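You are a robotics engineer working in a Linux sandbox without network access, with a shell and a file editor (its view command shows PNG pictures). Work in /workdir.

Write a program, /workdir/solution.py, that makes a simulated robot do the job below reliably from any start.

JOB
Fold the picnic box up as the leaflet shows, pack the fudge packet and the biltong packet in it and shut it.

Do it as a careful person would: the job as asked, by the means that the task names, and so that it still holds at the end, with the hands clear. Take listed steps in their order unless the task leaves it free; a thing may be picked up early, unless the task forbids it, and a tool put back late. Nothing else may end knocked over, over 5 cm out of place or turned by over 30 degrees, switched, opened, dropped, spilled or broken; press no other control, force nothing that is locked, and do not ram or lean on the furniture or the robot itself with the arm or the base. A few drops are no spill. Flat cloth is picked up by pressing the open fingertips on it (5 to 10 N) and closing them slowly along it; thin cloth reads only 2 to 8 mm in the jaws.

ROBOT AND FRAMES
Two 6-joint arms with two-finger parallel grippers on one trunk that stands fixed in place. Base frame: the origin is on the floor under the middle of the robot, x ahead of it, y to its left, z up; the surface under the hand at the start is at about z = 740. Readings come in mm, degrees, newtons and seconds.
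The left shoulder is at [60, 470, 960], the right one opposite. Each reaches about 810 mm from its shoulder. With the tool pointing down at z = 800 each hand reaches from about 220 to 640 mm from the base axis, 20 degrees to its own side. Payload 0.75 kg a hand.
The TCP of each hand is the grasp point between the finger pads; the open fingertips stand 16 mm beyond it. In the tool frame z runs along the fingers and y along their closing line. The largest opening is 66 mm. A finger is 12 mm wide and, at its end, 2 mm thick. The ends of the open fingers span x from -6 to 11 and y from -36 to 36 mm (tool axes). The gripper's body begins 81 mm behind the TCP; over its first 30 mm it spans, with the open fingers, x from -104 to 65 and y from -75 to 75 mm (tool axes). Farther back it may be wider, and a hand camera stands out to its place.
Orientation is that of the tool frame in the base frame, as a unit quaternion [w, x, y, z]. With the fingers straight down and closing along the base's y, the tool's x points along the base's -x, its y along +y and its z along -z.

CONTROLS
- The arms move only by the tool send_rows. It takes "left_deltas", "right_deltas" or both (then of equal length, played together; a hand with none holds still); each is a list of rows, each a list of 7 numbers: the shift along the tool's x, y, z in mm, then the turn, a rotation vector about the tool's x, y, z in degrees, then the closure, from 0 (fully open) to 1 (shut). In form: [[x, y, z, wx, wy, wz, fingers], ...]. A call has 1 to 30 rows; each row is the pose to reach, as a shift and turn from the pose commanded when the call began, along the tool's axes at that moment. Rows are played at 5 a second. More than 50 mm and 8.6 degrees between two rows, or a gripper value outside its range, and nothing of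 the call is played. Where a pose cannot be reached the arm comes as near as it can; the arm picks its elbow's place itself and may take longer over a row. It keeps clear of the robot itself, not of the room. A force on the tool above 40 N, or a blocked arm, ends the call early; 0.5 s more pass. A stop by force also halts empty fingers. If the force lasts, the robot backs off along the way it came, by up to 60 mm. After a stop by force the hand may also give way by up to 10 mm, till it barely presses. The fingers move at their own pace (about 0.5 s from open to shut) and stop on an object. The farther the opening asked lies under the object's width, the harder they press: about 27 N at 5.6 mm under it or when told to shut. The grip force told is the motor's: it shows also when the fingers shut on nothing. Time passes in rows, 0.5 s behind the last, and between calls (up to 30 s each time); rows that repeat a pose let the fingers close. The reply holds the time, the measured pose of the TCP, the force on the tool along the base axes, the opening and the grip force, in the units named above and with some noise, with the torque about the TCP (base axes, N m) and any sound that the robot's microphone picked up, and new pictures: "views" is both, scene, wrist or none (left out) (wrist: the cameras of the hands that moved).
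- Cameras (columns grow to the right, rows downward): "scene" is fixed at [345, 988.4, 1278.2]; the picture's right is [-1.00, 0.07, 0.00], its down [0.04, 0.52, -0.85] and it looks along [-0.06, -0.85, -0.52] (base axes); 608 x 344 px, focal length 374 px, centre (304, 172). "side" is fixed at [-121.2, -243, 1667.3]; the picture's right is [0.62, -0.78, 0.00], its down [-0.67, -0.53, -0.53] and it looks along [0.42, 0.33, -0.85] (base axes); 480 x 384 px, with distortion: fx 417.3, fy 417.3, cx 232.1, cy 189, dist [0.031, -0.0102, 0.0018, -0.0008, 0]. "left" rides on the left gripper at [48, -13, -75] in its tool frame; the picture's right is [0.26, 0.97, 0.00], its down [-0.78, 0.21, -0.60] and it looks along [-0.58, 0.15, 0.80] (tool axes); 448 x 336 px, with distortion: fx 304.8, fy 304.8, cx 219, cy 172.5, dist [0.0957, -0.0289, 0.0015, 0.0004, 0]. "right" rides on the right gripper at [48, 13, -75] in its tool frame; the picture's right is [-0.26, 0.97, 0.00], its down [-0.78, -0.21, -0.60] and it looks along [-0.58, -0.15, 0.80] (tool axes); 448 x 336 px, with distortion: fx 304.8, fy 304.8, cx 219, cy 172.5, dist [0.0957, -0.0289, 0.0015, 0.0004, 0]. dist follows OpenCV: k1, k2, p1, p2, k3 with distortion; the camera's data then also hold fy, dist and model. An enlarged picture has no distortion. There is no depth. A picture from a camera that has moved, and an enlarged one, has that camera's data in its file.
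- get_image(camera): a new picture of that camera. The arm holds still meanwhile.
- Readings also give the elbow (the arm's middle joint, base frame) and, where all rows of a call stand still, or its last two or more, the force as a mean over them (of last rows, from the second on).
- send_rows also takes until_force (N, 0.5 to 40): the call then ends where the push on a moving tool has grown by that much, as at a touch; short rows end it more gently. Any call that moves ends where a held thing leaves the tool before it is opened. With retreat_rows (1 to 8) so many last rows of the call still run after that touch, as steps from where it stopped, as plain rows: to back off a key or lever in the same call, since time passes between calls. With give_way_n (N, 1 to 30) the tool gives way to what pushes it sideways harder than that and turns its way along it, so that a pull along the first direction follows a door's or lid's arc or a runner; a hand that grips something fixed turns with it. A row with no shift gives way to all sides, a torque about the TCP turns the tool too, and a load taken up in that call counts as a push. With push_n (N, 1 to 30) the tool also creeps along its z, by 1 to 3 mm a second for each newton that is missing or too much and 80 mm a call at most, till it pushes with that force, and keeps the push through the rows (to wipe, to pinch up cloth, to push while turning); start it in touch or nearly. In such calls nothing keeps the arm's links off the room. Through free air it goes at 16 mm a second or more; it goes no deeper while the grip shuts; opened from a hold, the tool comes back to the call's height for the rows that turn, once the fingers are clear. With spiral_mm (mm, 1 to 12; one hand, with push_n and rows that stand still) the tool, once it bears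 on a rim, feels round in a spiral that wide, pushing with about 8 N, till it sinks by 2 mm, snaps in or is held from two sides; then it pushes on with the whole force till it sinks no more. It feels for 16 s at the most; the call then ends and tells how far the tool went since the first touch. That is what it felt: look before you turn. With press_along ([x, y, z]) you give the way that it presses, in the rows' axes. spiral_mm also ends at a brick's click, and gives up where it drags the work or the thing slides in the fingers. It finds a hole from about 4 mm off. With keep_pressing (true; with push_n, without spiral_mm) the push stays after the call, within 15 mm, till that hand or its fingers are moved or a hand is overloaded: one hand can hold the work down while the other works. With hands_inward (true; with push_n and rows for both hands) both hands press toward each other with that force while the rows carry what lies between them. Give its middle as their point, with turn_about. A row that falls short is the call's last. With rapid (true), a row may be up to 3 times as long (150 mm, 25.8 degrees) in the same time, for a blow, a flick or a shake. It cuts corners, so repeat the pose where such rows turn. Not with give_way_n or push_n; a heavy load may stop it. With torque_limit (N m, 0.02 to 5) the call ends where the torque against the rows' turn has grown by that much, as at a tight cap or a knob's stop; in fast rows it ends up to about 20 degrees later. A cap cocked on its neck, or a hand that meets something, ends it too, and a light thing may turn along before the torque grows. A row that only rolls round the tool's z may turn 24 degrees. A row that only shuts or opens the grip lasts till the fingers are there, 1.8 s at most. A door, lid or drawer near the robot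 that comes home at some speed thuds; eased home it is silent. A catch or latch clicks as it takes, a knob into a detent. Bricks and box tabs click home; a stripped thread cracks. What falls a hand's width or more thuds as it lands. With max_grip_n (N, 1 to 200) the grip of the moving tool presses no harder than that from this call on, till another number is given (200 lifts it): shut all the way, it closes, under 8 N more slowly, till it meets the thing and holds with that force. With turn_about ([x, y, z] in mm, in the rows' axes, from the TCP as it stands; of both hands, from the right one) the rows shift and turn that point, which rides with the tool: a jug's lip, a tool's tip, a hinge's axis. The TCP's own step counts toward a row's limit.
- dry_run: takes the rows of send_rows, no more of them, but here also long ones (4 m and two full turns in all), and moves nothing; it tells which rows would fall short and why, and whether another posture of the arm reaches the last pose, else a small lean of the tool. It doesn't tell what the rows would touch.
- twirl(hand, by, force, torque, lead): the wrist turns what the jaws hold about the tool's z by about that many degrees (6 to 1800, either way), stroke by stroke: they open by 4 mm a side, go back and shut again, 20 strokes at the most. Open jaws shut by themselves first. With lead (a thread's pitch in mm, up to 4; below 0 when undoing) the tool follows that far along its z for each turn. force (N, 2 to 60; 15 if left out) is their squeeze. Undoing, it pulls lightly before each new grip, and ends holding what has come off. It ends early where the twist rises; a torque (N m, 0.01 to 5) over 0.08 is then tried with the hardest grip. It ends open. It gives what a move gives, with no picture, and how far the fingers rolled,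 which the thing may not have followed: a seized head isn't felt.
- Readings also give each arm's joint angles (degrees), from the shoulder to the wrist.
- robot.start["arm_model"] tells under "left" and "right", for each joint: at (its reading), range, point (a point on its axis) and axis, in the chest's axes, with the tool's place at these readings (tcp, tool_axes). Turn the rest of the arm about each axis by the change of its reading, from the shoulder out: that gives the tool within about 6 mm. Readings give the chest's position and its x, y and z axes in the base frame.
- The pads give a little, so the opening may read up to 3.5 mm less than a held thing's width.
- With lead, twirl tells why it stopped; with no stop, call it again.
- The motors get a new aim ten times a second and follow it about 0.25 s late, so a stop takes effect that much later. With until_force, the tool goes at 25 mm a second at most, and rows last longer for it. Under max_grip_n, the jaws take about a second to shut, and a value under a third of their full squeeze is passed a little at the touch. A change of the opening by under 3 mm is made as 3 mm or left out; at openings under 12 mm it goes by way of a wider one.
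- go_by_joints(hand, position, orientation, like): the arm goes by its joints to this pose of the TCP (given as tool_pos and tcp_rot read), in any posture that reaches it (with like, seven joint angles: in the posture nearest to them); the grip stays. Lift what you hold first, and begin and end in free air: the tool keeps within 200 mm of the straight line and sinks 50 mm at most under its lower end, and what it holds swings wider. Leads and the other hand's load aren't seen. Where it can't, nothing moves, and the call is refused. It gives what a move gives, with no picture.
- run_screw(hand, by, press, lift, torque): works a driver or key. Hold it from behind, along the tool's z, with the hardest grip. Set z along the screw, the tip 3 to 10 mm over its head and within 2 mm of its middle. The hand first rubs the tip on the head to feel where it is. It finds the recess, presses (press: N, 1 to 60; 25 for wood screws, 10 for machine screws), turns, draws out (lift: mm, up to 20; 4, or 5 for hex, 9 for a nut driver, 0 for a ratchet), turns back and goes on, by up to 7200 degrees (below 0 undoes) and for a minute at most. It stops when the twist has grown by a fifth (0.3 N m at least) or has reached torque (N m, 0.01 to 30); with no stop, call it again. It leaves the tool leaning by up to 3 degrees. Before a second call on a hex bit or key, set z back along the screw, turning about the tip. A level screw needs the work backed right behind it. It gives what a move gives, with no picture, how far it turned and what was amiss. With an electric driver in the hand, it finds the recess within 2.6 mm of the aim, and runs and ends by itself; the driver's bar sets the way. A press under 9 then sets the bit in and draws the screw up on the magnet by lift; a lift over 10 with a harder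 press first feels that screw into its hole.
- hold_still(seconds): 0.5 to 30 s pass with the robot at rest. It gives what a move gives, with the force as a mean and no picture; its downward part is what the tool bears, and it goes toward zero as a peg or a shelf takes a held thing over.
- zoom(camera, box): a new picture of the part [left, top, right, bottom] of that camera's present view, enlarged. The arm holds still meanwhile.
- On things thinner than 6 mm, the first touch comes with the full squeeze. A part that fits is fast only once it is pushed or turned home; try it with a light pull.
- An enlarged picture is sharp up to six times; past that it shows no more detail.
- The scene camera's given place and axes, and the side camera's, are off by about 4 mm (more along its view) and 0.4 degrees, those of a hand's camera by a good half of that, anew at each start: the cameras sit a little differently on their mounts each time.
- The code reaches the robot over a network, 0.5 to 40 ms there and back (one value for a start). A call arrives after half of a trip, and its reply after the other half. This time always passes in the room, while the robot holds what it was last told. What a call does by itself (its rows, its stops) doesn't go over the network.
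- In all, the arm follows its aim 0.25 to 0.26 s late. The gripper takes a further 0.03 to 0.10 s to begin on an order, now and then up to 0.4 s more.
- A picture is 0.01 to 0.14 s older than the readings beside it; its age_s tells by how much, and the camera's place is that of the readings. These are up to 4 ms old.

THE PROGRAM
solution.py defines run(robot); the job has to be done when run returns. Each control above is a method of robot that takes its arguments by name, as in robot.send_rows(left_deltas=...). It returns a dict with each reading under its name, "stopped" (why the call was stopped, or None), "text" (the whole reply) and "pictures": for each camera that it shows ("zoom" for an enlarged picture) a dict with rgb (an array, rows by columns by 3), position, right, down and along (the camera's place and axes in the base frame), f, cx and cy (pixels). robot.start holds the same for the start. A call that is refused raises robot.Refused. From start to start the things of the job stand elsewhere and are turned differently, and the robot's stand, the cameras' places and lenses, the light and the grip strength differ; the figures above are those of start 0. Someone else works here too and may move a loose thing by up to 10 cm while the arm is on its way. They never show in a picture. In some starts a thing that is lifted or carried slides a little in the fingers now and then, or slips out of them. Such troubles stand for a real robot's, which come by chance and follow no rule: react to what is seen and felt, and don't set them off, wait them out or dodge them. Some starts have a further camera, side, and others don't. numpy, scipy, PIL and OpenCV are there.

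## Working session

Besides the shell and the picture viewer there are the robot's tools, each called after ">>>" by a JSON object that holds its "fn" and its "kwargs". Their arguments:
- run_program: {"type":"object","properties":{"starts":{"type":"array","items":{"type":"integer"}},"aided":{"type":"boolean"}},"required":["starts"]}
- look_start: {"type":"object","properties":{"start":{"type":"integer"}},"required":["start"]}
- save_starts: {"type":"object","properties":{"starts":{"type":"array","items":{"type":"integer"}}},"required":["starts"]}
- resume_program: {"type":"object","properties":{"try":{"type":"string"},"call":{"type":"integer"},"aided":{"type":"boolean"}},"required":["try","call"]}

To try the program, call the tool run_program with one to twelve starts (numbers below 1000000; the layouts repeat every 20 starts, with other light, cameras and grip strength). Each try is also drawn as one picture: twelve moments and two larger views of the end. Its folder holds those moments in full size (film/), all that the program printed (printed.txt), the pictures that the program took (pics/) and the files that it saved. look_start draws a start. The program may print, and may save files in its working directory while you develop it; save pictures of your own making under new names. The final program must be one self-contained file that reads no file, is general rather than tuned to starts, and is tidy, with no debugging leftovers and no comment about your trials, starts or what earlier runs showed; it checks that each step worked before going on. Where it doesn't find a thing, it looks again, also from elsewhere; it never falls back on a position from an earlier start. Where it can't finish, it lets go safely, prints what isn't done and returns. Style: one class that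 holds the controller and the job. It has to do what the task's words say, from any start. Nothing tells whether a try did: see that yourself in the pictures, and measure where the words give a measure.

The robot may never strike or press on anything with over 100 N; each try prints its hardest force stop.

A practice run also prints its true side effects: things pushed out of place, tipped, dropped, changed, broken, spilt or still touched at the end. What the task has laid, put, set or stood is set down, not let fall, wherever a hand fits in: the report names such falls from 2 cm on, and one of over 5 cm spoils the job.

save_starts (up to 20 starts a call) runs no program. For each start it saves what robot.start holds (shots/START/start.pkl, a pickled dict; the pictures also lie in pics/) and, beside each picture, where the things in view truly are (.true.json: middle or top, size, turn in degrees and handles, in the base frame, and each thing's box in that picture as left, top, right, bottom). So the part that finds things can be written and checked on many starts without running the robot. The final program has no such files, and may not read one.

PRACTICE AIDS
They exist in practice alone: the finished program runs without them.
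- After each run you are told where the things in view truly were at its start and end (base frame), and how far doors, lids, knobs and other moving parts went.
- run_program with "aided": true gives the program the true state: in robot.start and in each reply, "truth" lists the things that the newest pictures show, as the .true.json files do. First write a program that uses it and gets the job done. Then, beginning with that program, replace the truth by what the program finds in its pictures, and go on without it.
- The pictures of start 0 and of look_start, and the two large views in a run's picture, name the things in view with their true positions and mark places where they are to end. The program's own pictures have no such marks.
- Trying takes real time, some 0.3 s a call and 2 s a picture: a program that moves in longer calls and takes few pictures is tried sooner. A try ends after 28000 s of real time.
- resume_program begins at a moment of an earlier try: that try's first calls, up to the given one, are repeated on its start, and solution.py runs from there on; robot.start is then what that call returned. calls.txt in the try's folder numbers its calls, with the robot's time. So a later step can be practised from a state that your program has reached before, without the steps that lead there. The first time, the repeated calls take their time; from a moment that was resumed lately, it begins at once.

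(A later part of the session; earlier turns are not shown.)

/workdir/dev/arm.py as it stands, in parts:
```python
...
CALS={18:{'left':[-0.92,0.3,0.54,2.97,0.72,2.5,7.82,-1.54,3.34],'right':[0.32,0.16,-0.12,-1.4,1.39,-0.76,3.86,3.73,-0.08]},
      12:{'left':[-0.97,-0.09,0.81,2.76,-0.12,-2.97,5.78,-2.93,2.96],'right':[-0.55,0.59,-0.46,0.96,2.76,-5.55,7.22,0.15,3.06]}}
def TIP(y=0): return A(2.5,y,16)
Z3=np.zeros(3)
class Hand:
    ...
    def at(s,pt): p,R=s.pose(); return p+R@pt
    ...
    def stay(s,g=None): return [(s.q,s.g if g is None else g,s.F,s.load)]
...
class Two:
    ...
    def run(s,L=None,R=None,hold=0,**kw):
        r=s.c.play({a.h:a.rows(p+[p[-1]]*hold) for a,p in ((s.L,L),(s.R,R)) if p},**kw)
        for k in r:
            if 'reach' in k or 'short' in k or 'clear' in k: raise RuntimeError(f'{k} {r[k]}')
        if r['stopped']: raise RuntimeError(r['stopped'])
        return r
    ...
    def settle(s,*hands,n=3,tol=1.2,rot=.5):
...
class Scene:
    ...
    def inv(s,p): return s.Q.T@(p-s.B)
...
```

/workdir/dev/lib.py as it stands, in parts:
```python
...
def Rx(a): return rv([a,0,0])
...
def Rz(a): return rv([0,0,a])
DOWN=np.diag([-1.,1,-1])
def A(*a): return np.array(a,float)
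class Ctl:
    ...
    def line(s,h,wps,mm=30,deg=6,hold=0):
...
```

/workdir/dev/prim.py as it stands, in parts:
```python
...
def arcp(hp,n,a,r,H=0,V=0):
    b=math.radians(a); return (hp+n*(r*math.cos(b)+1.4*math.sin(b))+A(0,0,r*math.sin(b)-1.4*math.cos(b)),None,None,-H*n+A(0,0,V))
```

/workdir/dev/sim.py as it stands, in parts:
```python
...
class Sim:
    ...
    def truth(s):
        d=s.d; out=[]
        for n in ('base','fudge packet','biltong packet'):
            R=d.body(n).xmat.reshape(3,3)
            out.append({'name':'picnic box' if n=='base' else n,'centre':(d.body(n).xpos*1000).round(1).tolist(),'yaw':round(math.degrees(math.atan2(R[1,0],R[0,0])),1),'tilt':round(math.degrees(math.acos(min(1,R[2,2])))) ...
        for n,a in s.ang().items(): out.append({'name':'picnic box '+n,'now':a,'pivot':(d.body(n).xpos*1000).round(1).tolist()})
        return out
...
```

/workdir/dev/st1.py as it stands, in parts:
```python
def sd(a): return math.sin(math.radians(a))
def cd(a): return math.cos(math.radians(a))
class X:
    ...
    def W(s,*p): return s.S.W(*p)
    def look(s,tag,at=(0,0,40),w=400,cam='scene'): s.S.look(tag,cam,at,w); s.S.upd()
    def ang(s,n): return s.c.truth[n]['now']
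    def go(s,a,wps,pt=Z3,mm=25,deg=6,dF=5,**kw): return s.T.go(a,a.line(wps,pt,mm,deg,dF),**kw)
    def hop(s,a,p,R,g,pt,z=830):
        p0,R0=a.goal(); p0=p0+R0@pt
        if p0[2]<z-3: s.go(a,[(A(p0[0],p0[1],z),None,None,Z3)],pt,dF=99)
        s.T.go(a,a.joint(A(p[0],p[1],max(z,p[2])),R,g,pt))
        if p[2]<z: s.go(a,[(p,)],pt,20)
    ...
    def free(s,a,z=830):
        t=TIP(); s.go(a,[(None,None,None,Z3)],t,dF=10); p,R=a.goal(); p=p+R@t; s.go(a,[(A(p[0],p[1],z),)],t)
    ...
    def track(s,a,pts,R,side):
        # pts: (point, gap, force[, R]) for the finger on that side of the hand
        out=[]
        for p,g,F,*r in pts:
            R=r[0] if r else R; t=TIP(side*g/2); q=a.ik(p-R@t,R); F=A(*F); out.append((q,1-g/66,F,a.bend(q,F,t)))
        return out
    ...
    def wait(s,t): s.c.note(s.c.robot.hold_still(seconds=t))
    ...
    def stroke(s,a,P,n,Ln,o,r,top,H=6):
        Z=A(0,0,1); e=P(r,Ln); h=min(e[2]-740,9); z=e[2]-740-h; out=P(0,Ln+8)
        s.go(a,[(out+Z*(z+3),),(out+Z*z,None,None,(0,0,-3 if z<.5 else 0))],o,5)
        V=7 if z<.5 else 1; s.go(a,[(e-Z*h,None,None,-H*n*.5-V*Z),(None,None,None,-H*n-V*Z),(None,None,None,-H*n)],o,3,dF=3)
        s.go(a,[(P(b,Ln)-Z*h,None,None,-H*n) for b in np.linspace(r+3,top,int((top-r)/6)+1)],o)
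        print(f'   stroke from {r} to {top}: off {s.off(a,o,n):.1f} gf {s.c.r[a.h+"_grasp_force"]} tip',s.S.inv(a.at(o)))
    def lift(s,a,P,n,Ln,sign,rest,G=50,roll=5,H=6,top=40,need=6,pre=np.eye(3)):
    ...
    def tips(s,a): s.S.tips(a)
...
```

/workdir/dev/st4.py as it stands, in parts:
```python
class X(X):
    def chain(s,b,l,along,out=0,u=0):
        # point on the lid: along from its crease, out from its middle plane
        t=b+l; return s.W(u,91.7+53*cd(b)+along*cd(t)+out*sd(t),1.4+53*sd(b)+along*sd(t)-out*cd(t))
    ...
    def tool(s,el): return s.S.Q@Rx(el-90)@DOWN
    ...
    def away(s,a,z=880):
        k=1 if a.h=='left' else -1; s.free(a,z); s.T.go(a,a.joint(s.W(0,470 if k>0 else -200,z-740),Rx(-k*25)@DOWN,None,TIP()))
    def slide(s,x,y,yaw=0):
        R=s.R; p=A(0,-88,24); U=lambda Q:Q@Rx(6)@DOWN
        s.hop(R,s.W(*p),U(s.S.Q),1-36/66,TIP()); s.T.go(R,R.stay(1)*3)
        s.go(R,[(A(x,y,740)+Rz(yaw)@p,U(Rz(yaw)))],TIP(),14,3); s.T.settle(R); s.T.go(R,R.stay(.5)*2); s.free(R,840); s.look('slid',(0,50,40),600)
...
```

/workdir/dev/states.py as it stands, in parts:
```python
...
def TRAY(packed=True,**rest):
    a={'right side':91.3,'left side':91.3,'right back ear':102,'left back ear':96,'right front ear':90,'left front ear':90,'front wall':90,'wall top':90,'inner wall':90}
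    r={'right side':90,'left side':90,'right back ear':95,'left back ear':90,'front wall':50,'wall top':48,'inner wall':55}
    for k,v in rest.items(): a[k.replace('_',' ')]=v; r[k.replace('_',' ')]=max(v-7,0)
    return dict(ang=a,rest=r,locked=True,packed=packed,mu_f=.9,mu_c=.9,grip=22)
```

View /workdir/dev/m.png

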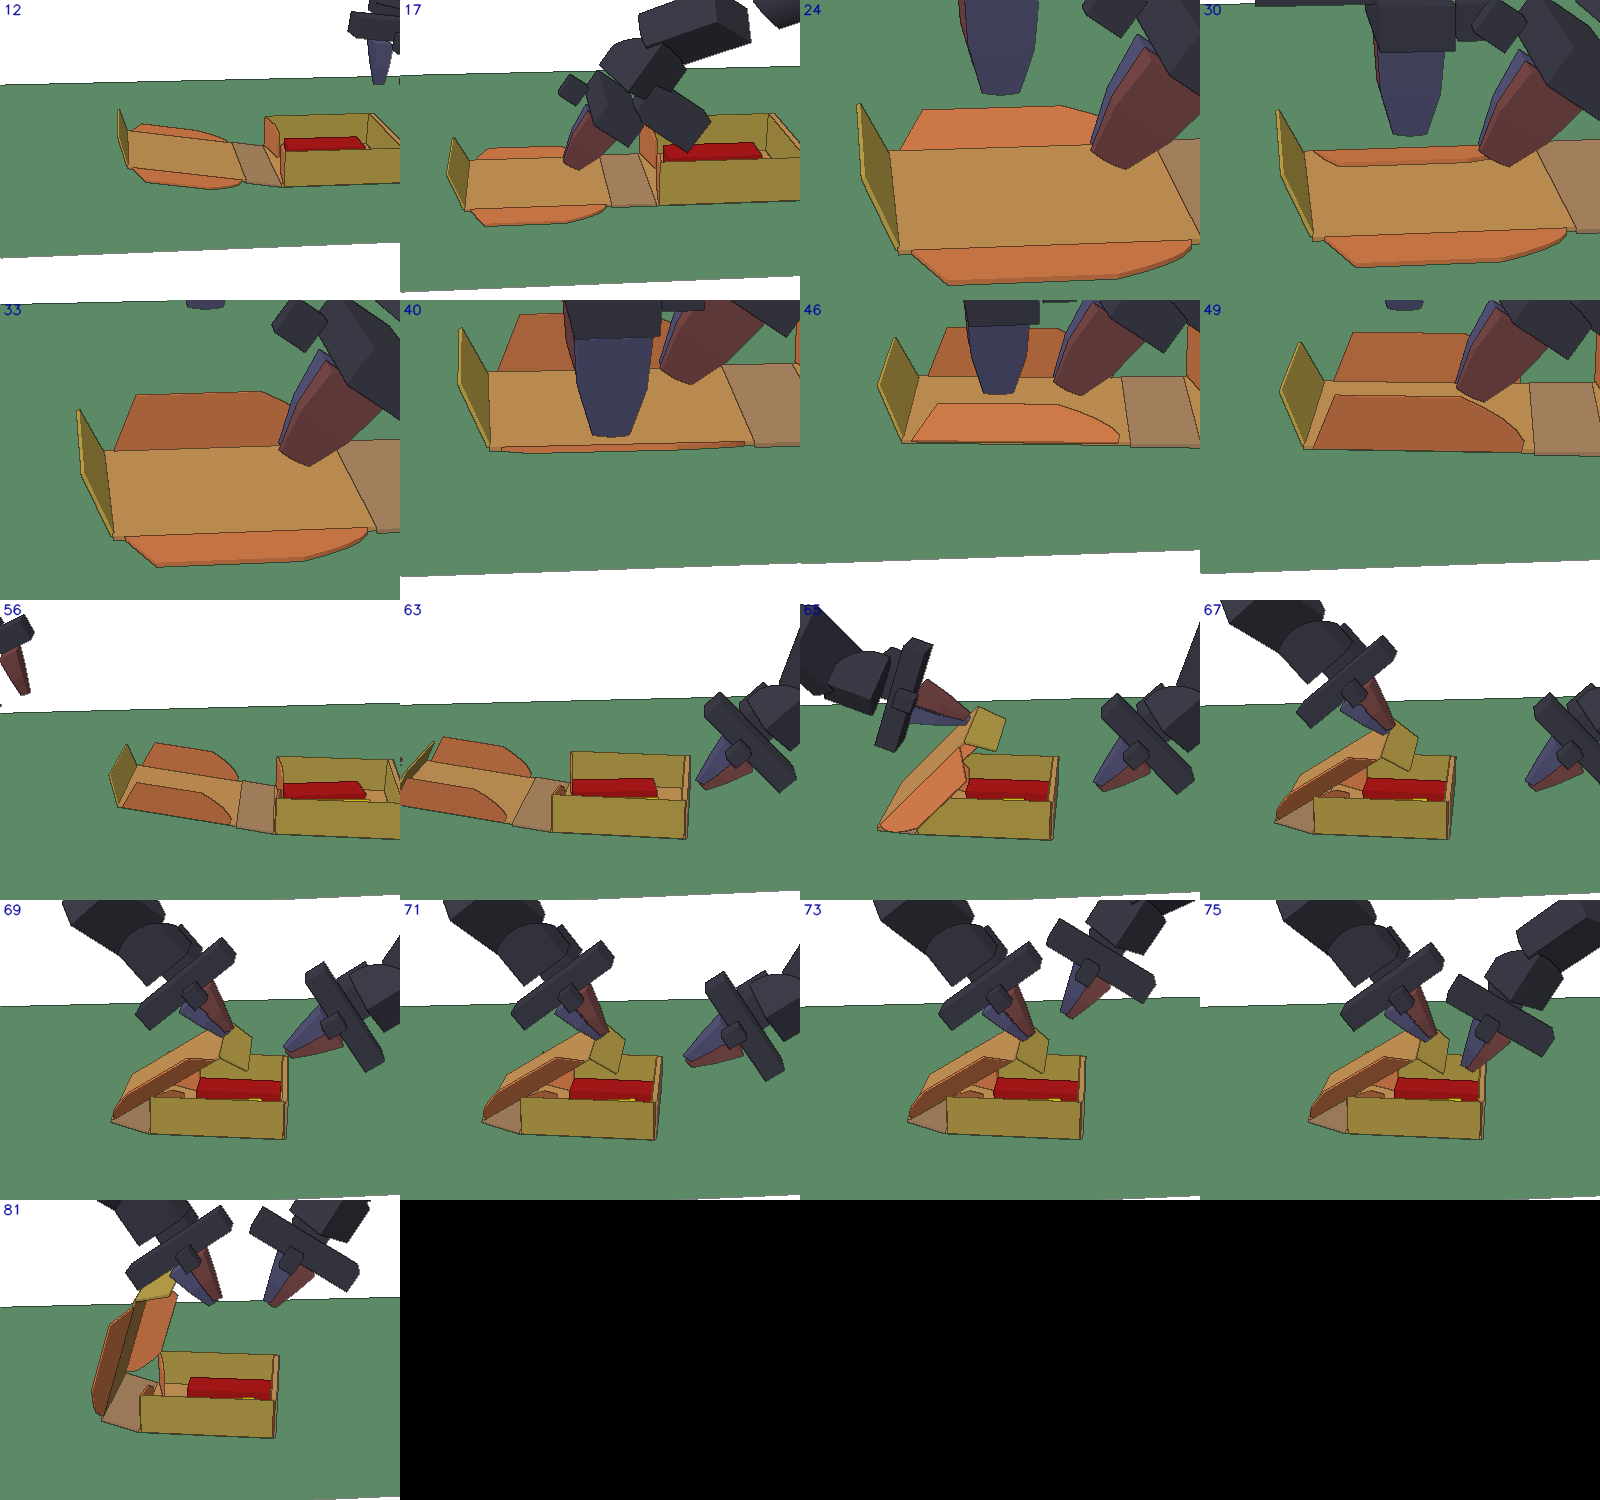

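```bash
cd /workdir; python3 - <<'E'
import pickle
L=pickle.load(open('runs/044_start12/log.pkl','rb'))
print(len(L),L[0].get('call0'))
tr={}
for r in L:
    for t in r.get('truth',[]) or []: tr[t['name']]=t
for k,v in tr.items():
    if 'packet' in k or k=='picnic box' or 'leaf' in k: print(v)
E
tail -5 runs/044_start12/calls.txt | cut -c1-200; tail -8 runs/044_start12/out.txt; cat runs/044_start12/printed.txt | tail -20
cat > dev/st5.py <<'E'
class X(X):
    def flatten(s,v=205,u=0,F=Z3):
        R=s.R; Q=s.S.Q; t=TIP(); b,l=s.ang('back wall'),s.ang('lid'); Rh=Q@Rx(35)@Rz(-90)@DOWN; a=v-144.7
        s.hop(R,s.chain(b,l,a,-22,u),Rh,1,t,880); s.go(R,[(s.chain(b*f,l*f,a,-1.4,u),) for f in np.linspace(1,0,6)]+[(None,None,None,A(0,0,-20)+F)],t,12); s.look('held',(0,150,40),500)
    def wing(s,k,top=170,t=3,H=5,v=245):
        name='right lid wing' if k>0 else 'left lid wing'; L=s.L; Q=s.S.Q; n=Q@A(k,0,0); sign=-k; Ln=44.5
        s.go(s.R,[(None,None,None,A(0,0,-20)+3*n)],TIP())
        P=lambda b,r:arcp(s.W(82.2*k,v,1.4),n,b,r)[0]; N=lambda b:-n*sd(b)+A(0,0,cd(b)); at=s.S.inv(P(0,0)); lk=lambda t:s.look(t,at,300)
        r,o,Rh=s.lift(L,P,n,Ln,sign,lambda:s.ang(name),G=50 if k>0 else 63,roll=4 if k>0 else 2,H=H); s.stroke(L,P,n,Ln,o,r,60,H)
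        s.T.go(L,s.track(L,[(P(b,Ln-r),g,-H*n) for g,b,r,H in ((50,72,6,4),(42,85,8,3),(34,100,8,3),(26,112,8,3))]+[(P(b,Ln-9),g,F*N(b)) for b,g,F in ((122,20,3.5),(133,14,4),(143,14,5),(153,14,6),(163,14,7),(170,14,9)) if b<=top],Rh,sign))
        s.wait(t); lk(f'over {top}'); s.tips(L)
        s.T.go(L,s.track(L,[(P(b,Ln-10),g,F*N(b)) for b,g,F in ((155,14,4),(138,14,2),(120,26,1),(105,34,0),(90,38,0),(75,40,0))],Rh,sign))
        p=L.at(TIP(sign*20)); s.go(L,[(A(p[0],p[1],830),)],TIP(sign*20)); lk(name)
    def pack(s,name,u,tilt=25):
        R=s.R; t=s.c.truth[name]; c=A(*t['centre']); c[2]=740; w=45 if 'fudge' in name else 50; yaw=(t['yaw']-90+90)%180-90
        U=lambda Q:Q@Rx(tilt)@Rz(-90)@DOWN; Q0=Rz(yaw); t=TIP(); Z=A(0,0,1); o=A(2.5,0,8)
        s.hop(R,c+Z*50,U(Q0),0,o,840); s.T.settle(R); s.go(R,[(c+Z*12,)],o,10); s.T.go(R,R.stay(1)*7,max_grip_n=5.5); s.tips(R); s.look('grip',s.S.inv(c),300)
        s.go(R,[(c+Z*22,),(c+Z*25,)],o,5); s.tips(R); s.go(R,[(s.W(u,-175,25),U(s.S.Q)),(s.W(u,-170,80),),(s.W(u,-3,80),)],o,25,6); s.T.settle(R); s.look('over',(0,0,40),400)
        s.go(R,[(s.W(u,-3,25),),(s.W(u,-3,14),)],o,8); s.T.go(R,R.stay(1-(w+10)/66)*3,max_grip_n=200); s.go(R,[(s.W(u,-3,100),)],o,15); s.look('packed',(0,0,40),400)
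        t=s.c.truth[name]; print(name,s.S.inv(A(*t['centre'])),t['yaw'],t['tilt'])
    def close(s,al=24,l0=48):
        L,R=s.L,s.R; Q=s.S.Q; T=s.tool; t=TIP(); lk=lambda t:s.look(t,(0,30,90),560); v=Q@A(0,1,0); Z=A(0,0,1)
        s.hop(R,s.W(0,-106,30),T(135),1,t,850); s.go(R,[(s.W(0,-94.5,30),)],t,6)
        b,l=s.ang('back wall'),s.ang('lid'); E=s.S.inv(s.chain(b,l,173.4,1.4)); z=max(3,E[2]-45); d=min(.42*(E[2]-z),20)
        s.hop(L,s.W(0,E[1]+30,z),T(48),1,t,870); s.go(L,[(s.W(0,E[1]-d,z),)],t,10); lk('under')
        s.go(L,[(s.chain(b,l,173.4-d-4,2.5),T(42))]+[(s.chain(b,l,a,2.5),T(e)) for b,l,a,e in ((max(b+8,28),l+2,150,30),(45,12,135,20),(62,15,105,20),(80,15,60,22),(90,12,25,25))],t,22); lk('up')
        s.go(L,[(s.chain(91,l,a,2.5),T(e),None,-v*F) for l,a,e,F in ((15,l0,28,1),(30,l0,32,1.5),(45,l0,40,2),(56,l0,46,2),(90-al,l0,52,1))],t,8); lk('ajar')
        p=lambda f,z:s.W(0,91.7-f,54.4+z)
        s.go(R,[(p(215,-20),),(p(215,26),T(145)),(p(185,28),),(p(166,26),)],t,12); lk('tucked')
        s.T.run(L=L.line([(s.chain(90,83,l0,2),T(56))],t,2.6),R=R.line([(p(167,13),)],t,2.2)); lk('in')
        s.go(R,[(p(200,16),),(p(200,70),),(p(140,70),T(120))],t,16); lk('free')
        s.go(R,[(p(140,20),),(p(140,-1),None,None,(0,0,-3))],t,8); lk('pressed')
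        s.free(L,880); s.free(R,880); s.wait(3); lk('shut')
E
cat > dev/e30.py <<'E'
def main(c,robot):
    x=X(c,CALS[12]); L,R=x.L,x.R
    if globals().get('LOCAL'): VIEW.update(az=175,el=20)
    x.away(L,980); x.slide(375,-85); x.flatten(); x.wing(1); x.wing(-1); x.away(L); x.away(R); x.look('rest',(0,200,90),600); x.close()
E
dev/loc "12,box=(345,85,0),**TRAY(back_wall=40,lid=9,lid_flap=70)" dev/prim.py dev/st1.py dev/st2.py dev/st3.py dev/st4.py dev/st5.py dev/e30.py
```

```text
76 165
{'name': 'picnic box', 'centre': [345.0, 86.0, 741.0], 'size': [173.0, 183.0, 3.0], 'yaw': 3.0, 'tilt': 0, 'foot_top_z': [740.0, 743.0]}
{'name': 'fudge packet', 'centre': [304.0, -193.0, 751.0], 'size': [110.0, 45.0, 22.0], 'yaw': -94.0, 'tilt': 0, 'foot_top_z': [740.0, 762.0]}
{'name': 'biltong packet', 'centre': [424.0, -258.0, 751.0], 'size': [120.0, 50.0, 22.0], 'yaw': 177.0, 'tilt': 0, 'foot_top_z': [740.0, 762.0]}
{'name': 'soap mould leaflet', 'centre': [676.0, -126.0, 873.0], 'size': [420.0, 193.0, 265.0], 'yaw': 90.0, 'tilt': 0, 'foot_top_z': [740.0, 1005.0], 't': 140.9}
{'name': 'leaflet', 'centre': [674.0, 311.0, 873.0], 'size': [420.0, 193.0, 265.0], 'yaw': -90.0, 'tilt': 0, 'foot_top_z': [740.0, 1005.0], 't': 68.8}
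236 337.8 s send_rows
237 339.3 s send_rows
238 340.2 s send_rows
239 341.5 s send_rows
240 341.6 s zoom
   HEAR heard click, click
[227] low 200 22 t=331.2 ls:91 fw:90 lfe:90 wt:80 iw:101 rs:91 rfe:90 lbe:96 rbe:103 [345.0, 86.0, 741.0] 3.0 0
    right +y [  0.6 -82.   12. ] -y [  0.7 -91.5  11.8] F [ 2.2 -0.9 19.6] T [-22.7   7.1  -4. ] gap 9.5 gf 13.4 dq [ 0.3 -0.  -0.5 -1.1  1.1  1. ]
[229] low 200 26 t=331.9 ls:91 fw:90 lfe:90 wt:80 iw:101 rs:91 rfe:90 lbe:96 rbe:103 [345.0, 86.0, 741.0] 3.0 0
    right +y [  0.  -82.3   7.1] -y [  0.1 -91.5   6.9] F [ 3.3  2.4 19. ] T [-13.6   8.7  -9. ] gap 9.2 gf 13.1 dq [ 0.4 -0.4 -0.7 -1.2  1.8  1.2]
[231] low t=333.6 ls:91 fw:90 lfe:90 wt:80 iw:101 rs:91 rfe:90 lbe:96 rbe:103 [345.0, 86.0, 742.0] 3.0 0
[234] front t=336.3 ls:91 fw:90 lfe:90 wt:80 iw:99 rs:91 rfe:90 lbe:96 rbe:103 [345.0, 86.0, 741.0] 3.0 0
[240] end t=341.5 ls:91 fw:90 lfe:90 wt:80 iw:99 rs:91 rfe:90 lbe:96 rbe:103 [345.0, 86.0, 741.0] 3.0 0
[12] slid t=14.78 rs:91 ls:91 rbe:102 lbe:96 rfe:90 lfe:90 fw:89 wt:90 iw:90 bw:21 lf:69 [375.6, -85.2, 741.4] 0.3 0
[17] held t=23.38 rs:91 ls:91 rbe:102 lbe:96 rfe:90 lfe:90 fw:89 wt:90 iw:90 lf:69 [375.0, -83.5, 741.4] 0.7 0
   stroke from 0.1 to 40: off -1.2 gf 2.0 tip [116.  245.2  30.3]
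[25] lift t=36.28 rs:91 ls:91 rbe:102 lbe:96 rfe:90 lfe:90 fw:89 wt:90 iw:90 rlw:17 lf:69 [375.4, -83.7, 741.4] 0.7 0
   stroke from 17.1 to 60: off -5.1 gf 1.2 tip [100.5 243.   30.9]
[31] over 170 t=46.48 rs:91 ls:91 rbe:102 lbe:96 rfe:90 lfe:90 fw:89 wt:90 iw:90 rlw:172 lf:69 [375.5, -83.7, 741.4] 0.8 0
    left +y [ 30.7 244.    8.6] -y [ 44.6 243.9   7.5] F [ 1.2  0.1 13.2] T [ 0.  2. -5.] gap 14.0 gf 0.2 dq [ 0.3 -0.1 -0.2  0.1  0.   0. ]
[34] right lid wing t=49.28 rs:91 ls:91 rbe:102 lbe:96 rfe:90 lfe:90 fw:89 wt:90 iw:90 rlw:92 lf:69 [375.6, -83.8, 741.4] 0.7 0
   stroke from 0.1 to 40: off -8.2 gf 0.0 tip [-109.   246.4   31.2]
[42] lift t=59.78 rs:91 ls:91 rbe:102 lbe:96 rfe:90 lfe:90 fw:89 wt:90 iw:90 rlw:92 llw:17 lf:69 [373.0, -85.9, 741.4] 0.3 0
   stroke from 16.7 to 60: off -7.7 gf 0.9 tip [-98.  246.1  32.4]
[48] over 170 t=69.98 rs:91 ls:91 rbe:102 lbe:96 rfe:90 lfe:90 fw:89 wt:90 iw:90 rlw:92 llw:168 lf:69 [359.8, -90.2, 741.3] -4.9 0
    left +y [-52.3 245.5   8.9] -y [-37.9 246.9   9.6] F [-6.1  5.1 12.7] T [-120.1 -108.7   -7. ] gap 14.4 gf 1.7 dq [-0.5 -0.1  0.1  0.   0.7 -0.4]
[51] left lid wing t=72.78 rs:91 ls:91 rbe:102 lbe:96 rfe:90 lfe:90 fw:89 wt:90 iw:90 rlw:92 llw:88 lf:69 [351.3, -90.8, 741.3] -6.4 0
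[58] rest t=84.78 rs:91 ls:91 rbe:99 lbe:96 rfe:90 lfe:90 fw:89 wt:90 iw:90 bw:15 l:-1 rlw:92 llw:88 lf:69 [334.2, -90.6, 741.3] -11.0 0
[65] under t=93.38 rs:91 ls:91 rbe:99 lbe:96 rfe:90 lfe:90 fw:89 wt:90 iw:90 bw:15 l:-1 rlw:92 llw:88 lf:69 [333.9, -90.0, 741.3] -10.9 0
[67] up t=97.28 rs:91 ls:91 rbe:99 lbe:96 rfe:90 lfe:90 fw:89 wt:90 iw:90 bw:89 l:7 rlw:92 llw:88 lf:70 [333.3, -90.6, 741.4] -10.7 0
[69] ajar t=99.98 rs:91 ls:91 rbe:99 lbe:96 rfe:90 lfe:90 fw:90 wt:90 iw:90 bw:91 l:59 rlw:92 llw:89 lf:70 [335.2, -92.4, 741.4] -11.4 0
[71] tucked t=102.88 rs:91 ls:91 rbe:99 lbe:96 rfe:90 lfe:90 fw:89 wt:90 iw:90 bw:91 l:60 rlw:92 llw:89 lf:70 [333.3, -93.7, 741.4] -10.6 0
[73] in t=104.78 rs:91 ls:90 rbe:96 lbe:95 rfe:90 lfe:90 fw:89 wt:90 iw:90 bw:86 l:68 rlw:92 llw:89 lf:82 [332.6, -107.9, 741.1] -12.0 0
[75] free t=107.68 rs:91 ls:90 rbe:96 lbe:95 rfe:90 lfe:90 fw:89 wt:90 iw:90 bw:90 l:72 rlw:92 llw:89 lf:69 [328.5, -106.8, 741.3] -11.2 0
[77] pressed t=110.18 rs:91 ls:91 rbe:90 lbe:95 rfe:90 lfe:90 fw:89 wt:90 iw:90 bw:91 l:86 rlw:135 llw:88 lf:33 [342.9, -97.1, 741.4] -14.8 0
[83] shut t=117.18 rs:91 ls:91 rbe:90 lbe:94 rfe:90 lfe:90 fw:89 wt:90 iw:90 bw:87 l:76 rlw:92 llw:89 lf:49 [341.7, -97.2, 741.3] -14.9 0
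38.8s real, 117s sim, peak 36 {'base|fudge packet': 3.7, 'base|biltong packet': 154.6, 'biltong packet|right back ear': 2.5, 'biltong packet|right side': 1.8, 'biltong packet|right lid wing': 154.4}
near {'right mount|right back ear': (0, 55), 'left cam|right finger-1': (11, 47)}
```

View /workdir/dev/m.png

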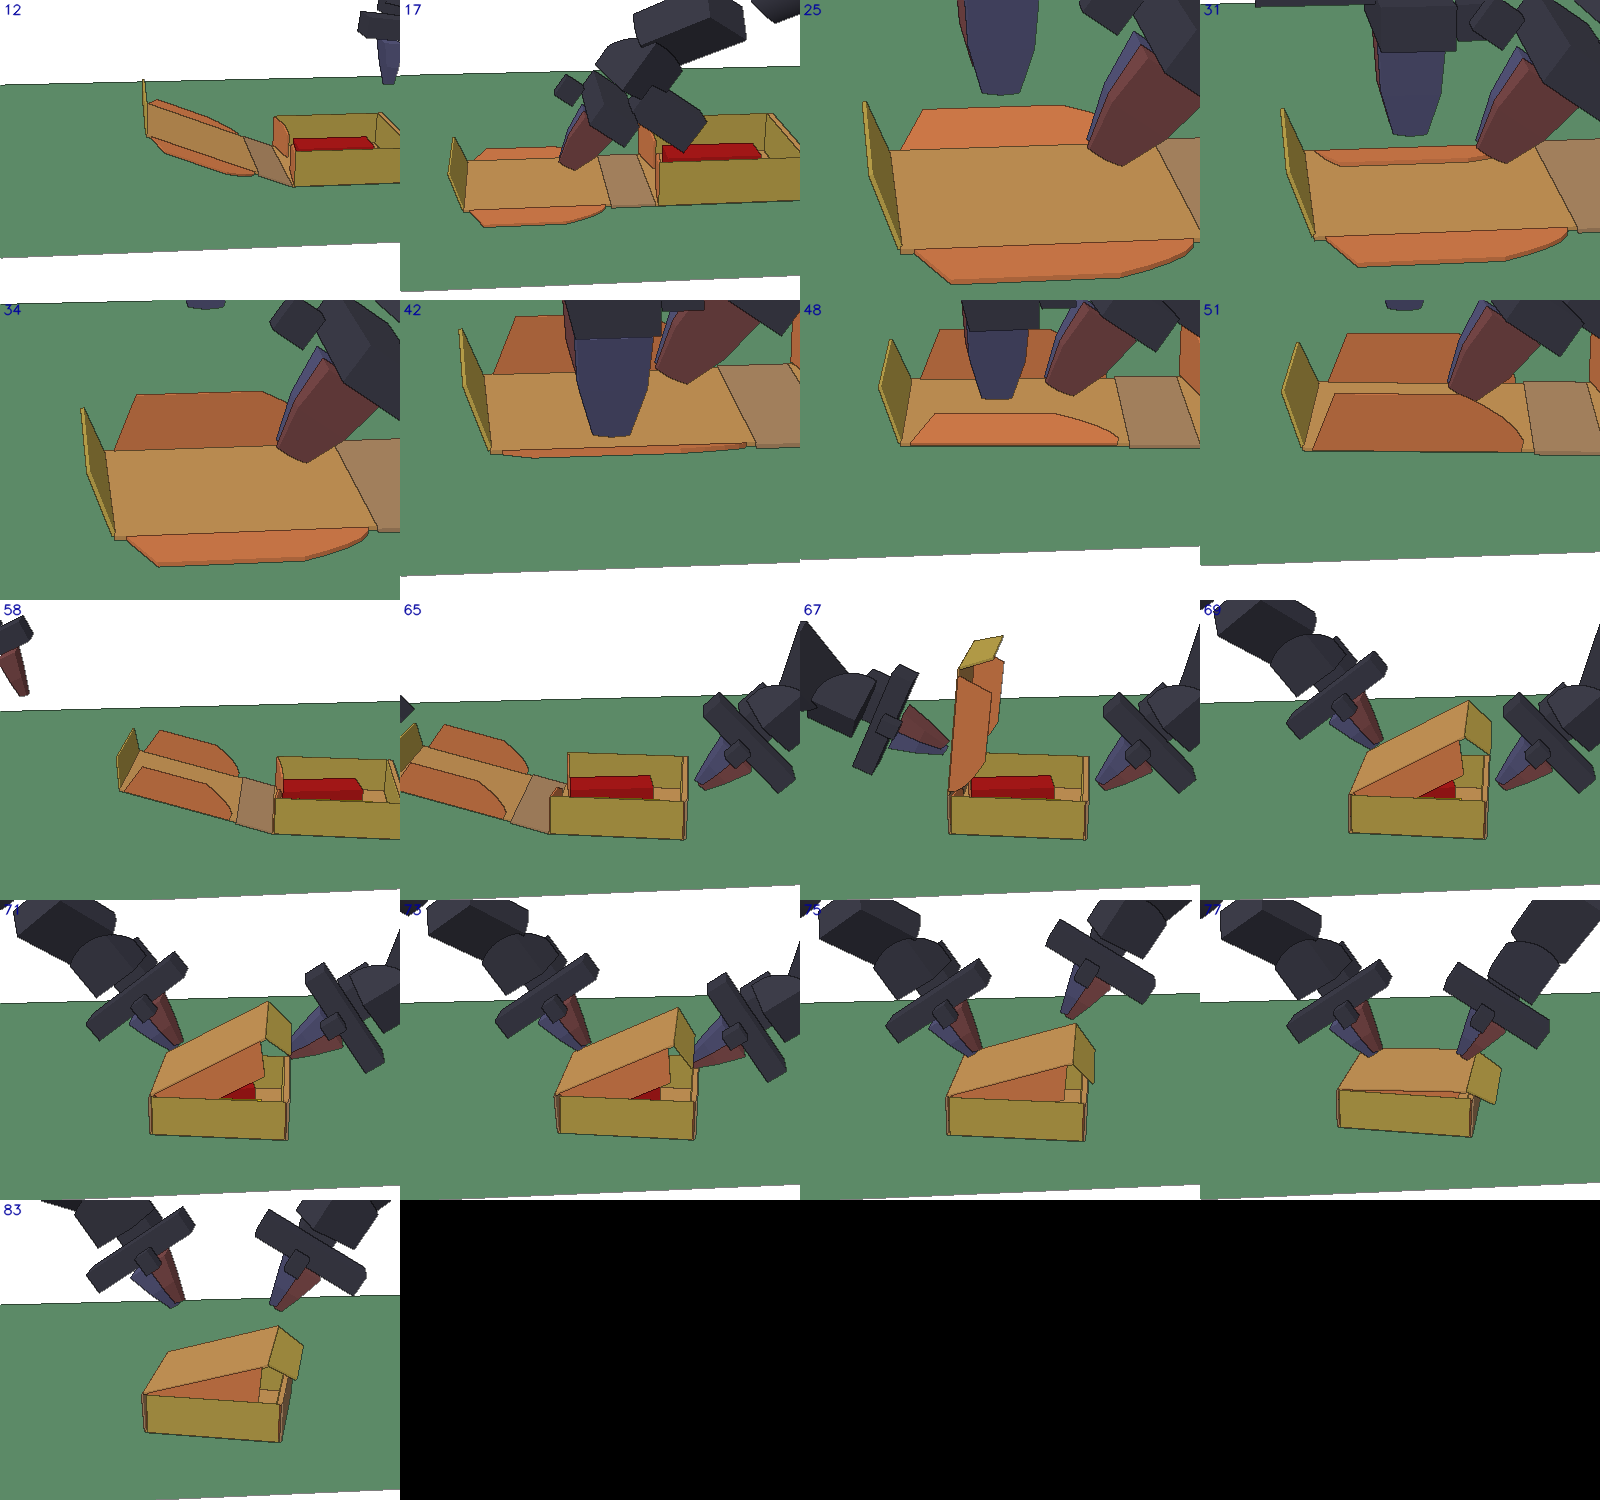

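```bash
cd /workdir; cat >> dev/st5.py <<'E'
    def span(s,a,pts,F=Z3):
        # pts: (+y tip, -y tip) as (forward of the lid's crease, z)
        out=[]
        for (f1,z1),(f0,z0) in pts:
            out.append((s.W(0,91.7-f1,z1),math.hypot(f0-f1,z1-z0),F,s.tool(90+math.degrees(math.atan2(z1-z0,f0-f1)))))
        return s.track(a,out,None,1)
    def lidup(s):
        L,R=s.L,s.R; Q=s.S.Q; T=s.tool; t=TIP(); lk=lambda t:s.look(t,(0,30,90),560); v=Q@A(0,1,0); Z=A(0,0,1)
        s.hop(R,s.W(0,-108,30),T(135),1,t,850); s.go(R,[(s.W(0,-95,30),)],t,6)
        b,l=s.ang('back wall'),s.ang('lid'); E=s.S.inv(s.chain(b,l,173.4,1.4)); z=max(3,E[2]-45); d=min(.42*(E[2]-z),20)
        s.hop(L,s.W(0,E[1]+30,z),T(48),1,t,870); s.go(L,[(s.W(0,E[1]-d,z),)],t,10); lk('under')
        s.go(L,[(s.chain(b,l,173.4-d-4,2.5),T(42))]+[(s.chain(b,l,a,2.5),T(e)) for b,l,a,e in ((max(b+8,28),l+2,150,30),(45,10,135,20),(62,10,105,20),(78,8,60,22),(86,4,20,25))]+[(s.W(0,96,44),T(26)),(s.W(0,94,38),T(26),None,-2*v)],t,20); lk('up')
        B=lambda g,e:((-2,36),(-2+g*sd(e),36+g*cd(e)))
        s.T.go(L,s.span(L,[B(g,e) for g,e in ((14,24),(28,22),(40,22),(50,22),(58,24),(62,28),(63,32),(63,36),(63,40),(63,43))],-2*v)); lk('ajar'); s.tips(L)
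        s.T.go(L,s.span(L,[B(63,43)]))
    def tuck(s):
        L,R=s.L,s.R; Q=s.S.Q; T=s.tool; t=TIP(); lk=lambda t:s.look(t,(0,30,90),560); v=Q@A(0,1,0); Z=A(0,0,1)
        s.go(R,[(s.W(0,-135,34),),(s.W(0,-145,110),T(120))],t); lk('off')
        B=lambda al:A(152*cd(al)-1.4*sd(al),54.4+152*sd(al)+1.4*cd(al)); P=lambda al,g,e:(B(al),B(al)+g*A(cd(e),-sd(e)))
        s.go(R,[(s.W(0,91.7-175,175),T(105),0),(s.W(0,91.7-B(44)[0],B(44)[1]),)],TIP(33))
        s.T.go(R,s.span(R,[P(a,66,15) for a in (40,36,32,28,25,22,21)])); lk('on lid')
        s.T.go(R,s.span(R,[P(21,g,e) for g,e in ((62,18),(55,24),(49,28),(43,32),(37,36),(32,40),(28,43),(26,44),(26,44))])); lk('pinched'); s.tips(R)
        s.T.go(R,s.span(R,[P(a,26,23+a) for a in (19,17,15,13,11,9,8)])); lk('in'); s.tips(R)
        s.T.go(R,s.span(R,[P(8,g,e) for g,e in ((29,26),(36,19),(44,14),(52,10),(58,8))]+[P(a,60,e) for a,e in ((6,6),(4,4),(2,2))])+s.span(R,[P(0,60,0)]*2,-3*Z)); lk('pressed'); s.tips(R)
        p=L.at(t); s.go(L,[(p+v*40+Z*40,),(p+v*80+Z*120,)],t); s.free(R,880); s.wait(3); lk('shut')
E
cat > dev/e31.py <<'E'
def main(c,robot):
    x=X(c,CALS[12]); L,R=x.L,x.R
    if globals().get('LOCAL'): VIEW.update(az=175,el=12)
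    x.away(L,980); x.lidup(); x.tuck()
E
dev/loc "12,box=(370,-85,0),**TRAY(back_wall=36,lid=7,lid_flap=70,right_lid_wing=93,left_lid_wing=93)" dev/prim.py dev/st1.py dev/st2.py dev/st3.py dev/st4.py dev/st5.py dev/e31.py
```

```text
[10] under t=13.58 rs:91 ls:91 rbe:102 lbe:96 rfe:90 lfe:90 fw:89 wt:90 iw:90 bw:19 l:-2 rlw:93 llw:93 lf:70 [369.5, -82.7, 741.3] 0.1 0
[12] up t=18.28 rs:91 ls:91 rbe:102 lbe:96 rfe:90 lfe:90 fw:90 wt:90 iw:90 bw:83 l:1 rlw:93 llw:93 lf:70 [369.2, -86.8, 741.4] 0.5 0
[14] ajar t=20.78 rs:91 ls:91 rbe:102 lbe:96 rfe:90 lfe:90 fw:91 wt:90 iw:90 bw:91 l:1 rlw:93 llw:93 lf:70 [387.8, -97.8, 762.0] -3.9 13
    left +y [ -1.2 124.2  38.2] -y [ 4.2 81.9 83.7] F [ 0.2 12.  -3.8] T [-160.8   -8.9  -23. ] gap 62.4 gf 0 dq [-3.2  0.5 -0.4 -0.2  0.5  0. ]
[17] off t=23.38 rs:91 ls:91 rbe:102 lbe:96 rfe:90 lfe:90 fw:89 wt:90 iw:90 bw:80 l:2 rlw:93 llw:93 lf:70 [385.1, -147.7, 741.4] -4.2 0
5.6s real, 25s sim, peak 21 {'base|fudge packet': 3.7, 'base|biltong packet': 2.1}
near {}Traceback (most recent call last):
  File "<string>", line 58, in run
  File "<string>", line 53, in play
  File "/workdir/dev/sim.py", line 144, in send_rows
    if np.linalg.norm(a[0]-b[0])>50 or np.linalg.norm(lg(a[1].T@b[1]))>8.6 or not 0<=b[2]<=1: raise Refused(f'row too long {h} {b[0]-a[0]} {lg(a[1].T@b[1])}')
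                                                                                              ^^^^^^^^^^^^^^^^^^^^^^^^^^^^^^^^^^^^^^^^^^^^^^^^^^^^^^^^^^^^^^^^
sim.Refused: row too long right [-0.1 -1.  -2.4] [ 0. -0.  0.]
```

View /workdir/dev/m.png

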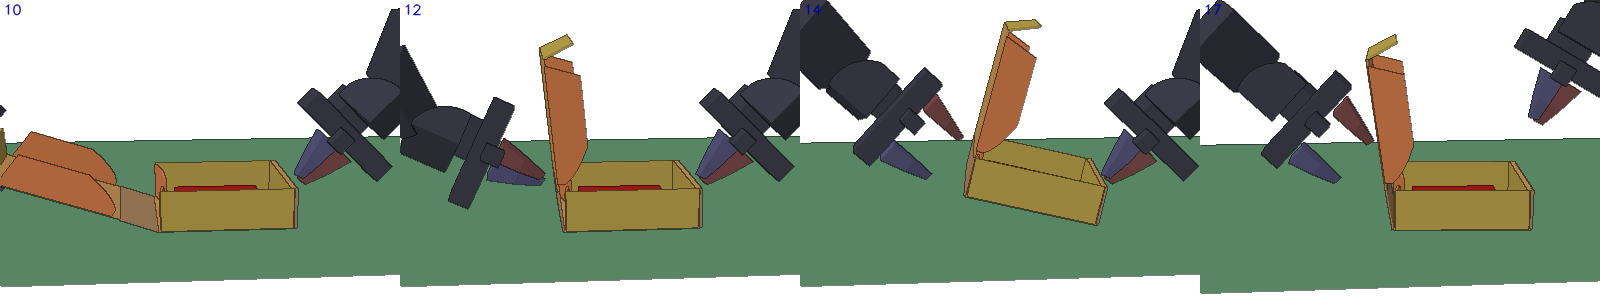

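```bash
cd /workdir; python3 - <<'E'
s=open('dev/st5.py').read()
a=s.index("        s.go(L,[(s.chain(b,l,173.4-d-4,2.5),T(42))]+[(s.chain(b,l,a,2.5),T(e)) for b,l,a,e in ((max(b+8,28),l+2,150,30),(45,10")
b=s.index("    def tuck")
s=s[:a]+'''        s.go(L,[(s.chain(b,l,173.4-d-4,2.5),T(42))]+[(s.chain(b,l,a,2.5),T(e)) for b,l,a,e in ((max(b+8,28),l+2,150,30),(45,10,130,20),(62,12,95,20),(76,14,60,24),(84,16,46,28))],t,20); lk('up')
        s.T.go(L,s.track(L,[(s.chain(b,l,44,2),g,-F*v,T(e)) for b,l,g,e,F in ((86,18,14,30,1),(88,20,28,30,1),(89,23,42,30,1.5),(90,26,54,30,1.5),(90,30,63,31,2),(91,35,63,31,2),(91,40,63,31,2),(91,45,63,31,2),(91,50,62,34,2),(91,55,62,37,2),(91,59,61,39,2),(91,62,61,41,2))],None,-1)); lk('ajar'); s.tips(L)
        s.go(L,[(None,None,None,Z3)])
'''+s[b:]
s=s.replace("math.hypot(f0-f1,z1-z0),F","min(66,math.hypot(f0-f1,z1-z0)),F")
open('dev/st5.py','w').write(s)
s=open('dev/states.py').read()
s+='''
def TRAY2(**k):
    d=TRAY(**k); d['ang']['lid']=30; d['rest']['lid']=16; return d
'''
open('dev/states.py','w').write(s)
E
dev/loc "12,box=(370,-85,0),**TRAY2(back_wall=36,lid_flap=70,right_lid_wing=93,left_lid_wing=93)" dev/prim.py dev/st1.py dev/st2.py dev/st3.py dev/st4.py dev/st5.py dev/e31.py
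```

```text
[10] under t=13.58 rs:91 ls:91 rbe:102 lbe:96 rfe:90 lfe:90 fw:89 wt:90 iw:90 bw:21 l:13 rlw:93 llw:93 lf:70 [367.5, -80.5, 741.3] 1.8 0
[12] up t=17.28 rs:91 ls:91 rbe:102 lbe:96 rfe:90 lfe:90 fw:89 wt:90 iw:90 bw:72 l:36 rlw:93 llw:93 lf:70 [367.2, -81.9, 741.4] 1.9 0
[14] ajar t=20.18 rs:91 ls:91 rbe:102 lbe:96 rfe:90 lfe:90 fw:89 wt:90 iw:90 bw:91 l:55 rlw:93 llw:93 lf:70 [367.0, -85.8, 741.4] 1.9 0
    left +y [-0.4 92.8 35.6] -y [-0.5 53.2 82.1] F [ 1.5  0.3 -6. ] T [-148.7   11.9  -19. ] gap 61.1 gf 0.5 dq [ 0.3  0.4  0.2  0.2 -0.1  0.2]
[17] off t=22.58 rs:91 ls:91 rbe:102 lbe:96 rfe:90 lfe:90 fw:89 wt:90 iw:90 bw:90 l:56 rlw:93 llw:93 lf:70 [367.5, -85.8, 741.4] 1.8 0
[20] on lid t=26.18 rs:91 ls:91 rbe:102 lbe:96 rfe:90 lfe:90 fw:89 wt:90 iw:90 bw:90 l:68 rlw:93 llw:93 lf:70 [367.6, -85.9, 741.4] 1.7 0
[22] pinched t=28.48 rs:91 ls:91 rbe:96 lbe:95 rfe:90 lfe:90 fw:89 wt:90 iw:90 bw:87 l:73 rlw:93 llw:93 lf:92 [371.8, -82.6, 741.3] 2.2 0
    right +y [ -1.3 -57.4 110.9] -y [ -1.6 -76.2  92.8] F [-2.7 -2.8  9.6] T [-132.1  -26.   -34. ] gap 26.1 gf 0.4 dq [ 0.7  0.2 -0.2  0.1  0.   0.1]
[24] in t=30.38 rs:91 ls:91 rbe:89 lbe:89 rfe:90 lfe:90 fw:89 wt:91 iw:89 bw:87 l:79 rlw:92 llw:92 lf:83 [375.9, -80.7, 741.3] 3.5 0
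    right +y [ -0.  -58.4  94. ] -y [ -0.5 -81.3  79.3] F [-10.3 -11.2  22.8] T [107.1 -67.7 -30. ] gap 27.2 gf 5.5 dq [ 0.8  1.6  0.7 -0.7 -1.7  0.2]
[26] pressed t=32.88 rs:91 ls:91 rbe:92 lbe:90 rfe:90 lfe:90 fw:89 wt:90 iw:90 bw:89 l:88 rlw:92 llw:92 lf:26 [377.5, -79.9, 741.4] 3.9 0
    right +y [ -0.1 -56.9  62.5] -y [  -0.4 -116.9   61.7] F [-10.4  -8.9  12.9] T [ 220.1 -198.3    5. ] gap 60.0 gf 0.1 dq [-0.2  0.7  0.2 -0.1  0.1 -0. ]
[31] shut t=39.78 rs:91 ls:91 rbe:91 lbe:90 rfe:90 lfe:90 fw:89 wt:90 iw:90 bw:85 l:65 rlw:92 llw:92 lf:51 [377.3, -79.9, 741.4] 3.8 0
13.1s real, 40s sim, peak 30 {'base|fudge packet': 3.6, 'base|biltong packet': 2.0}
near {}
```

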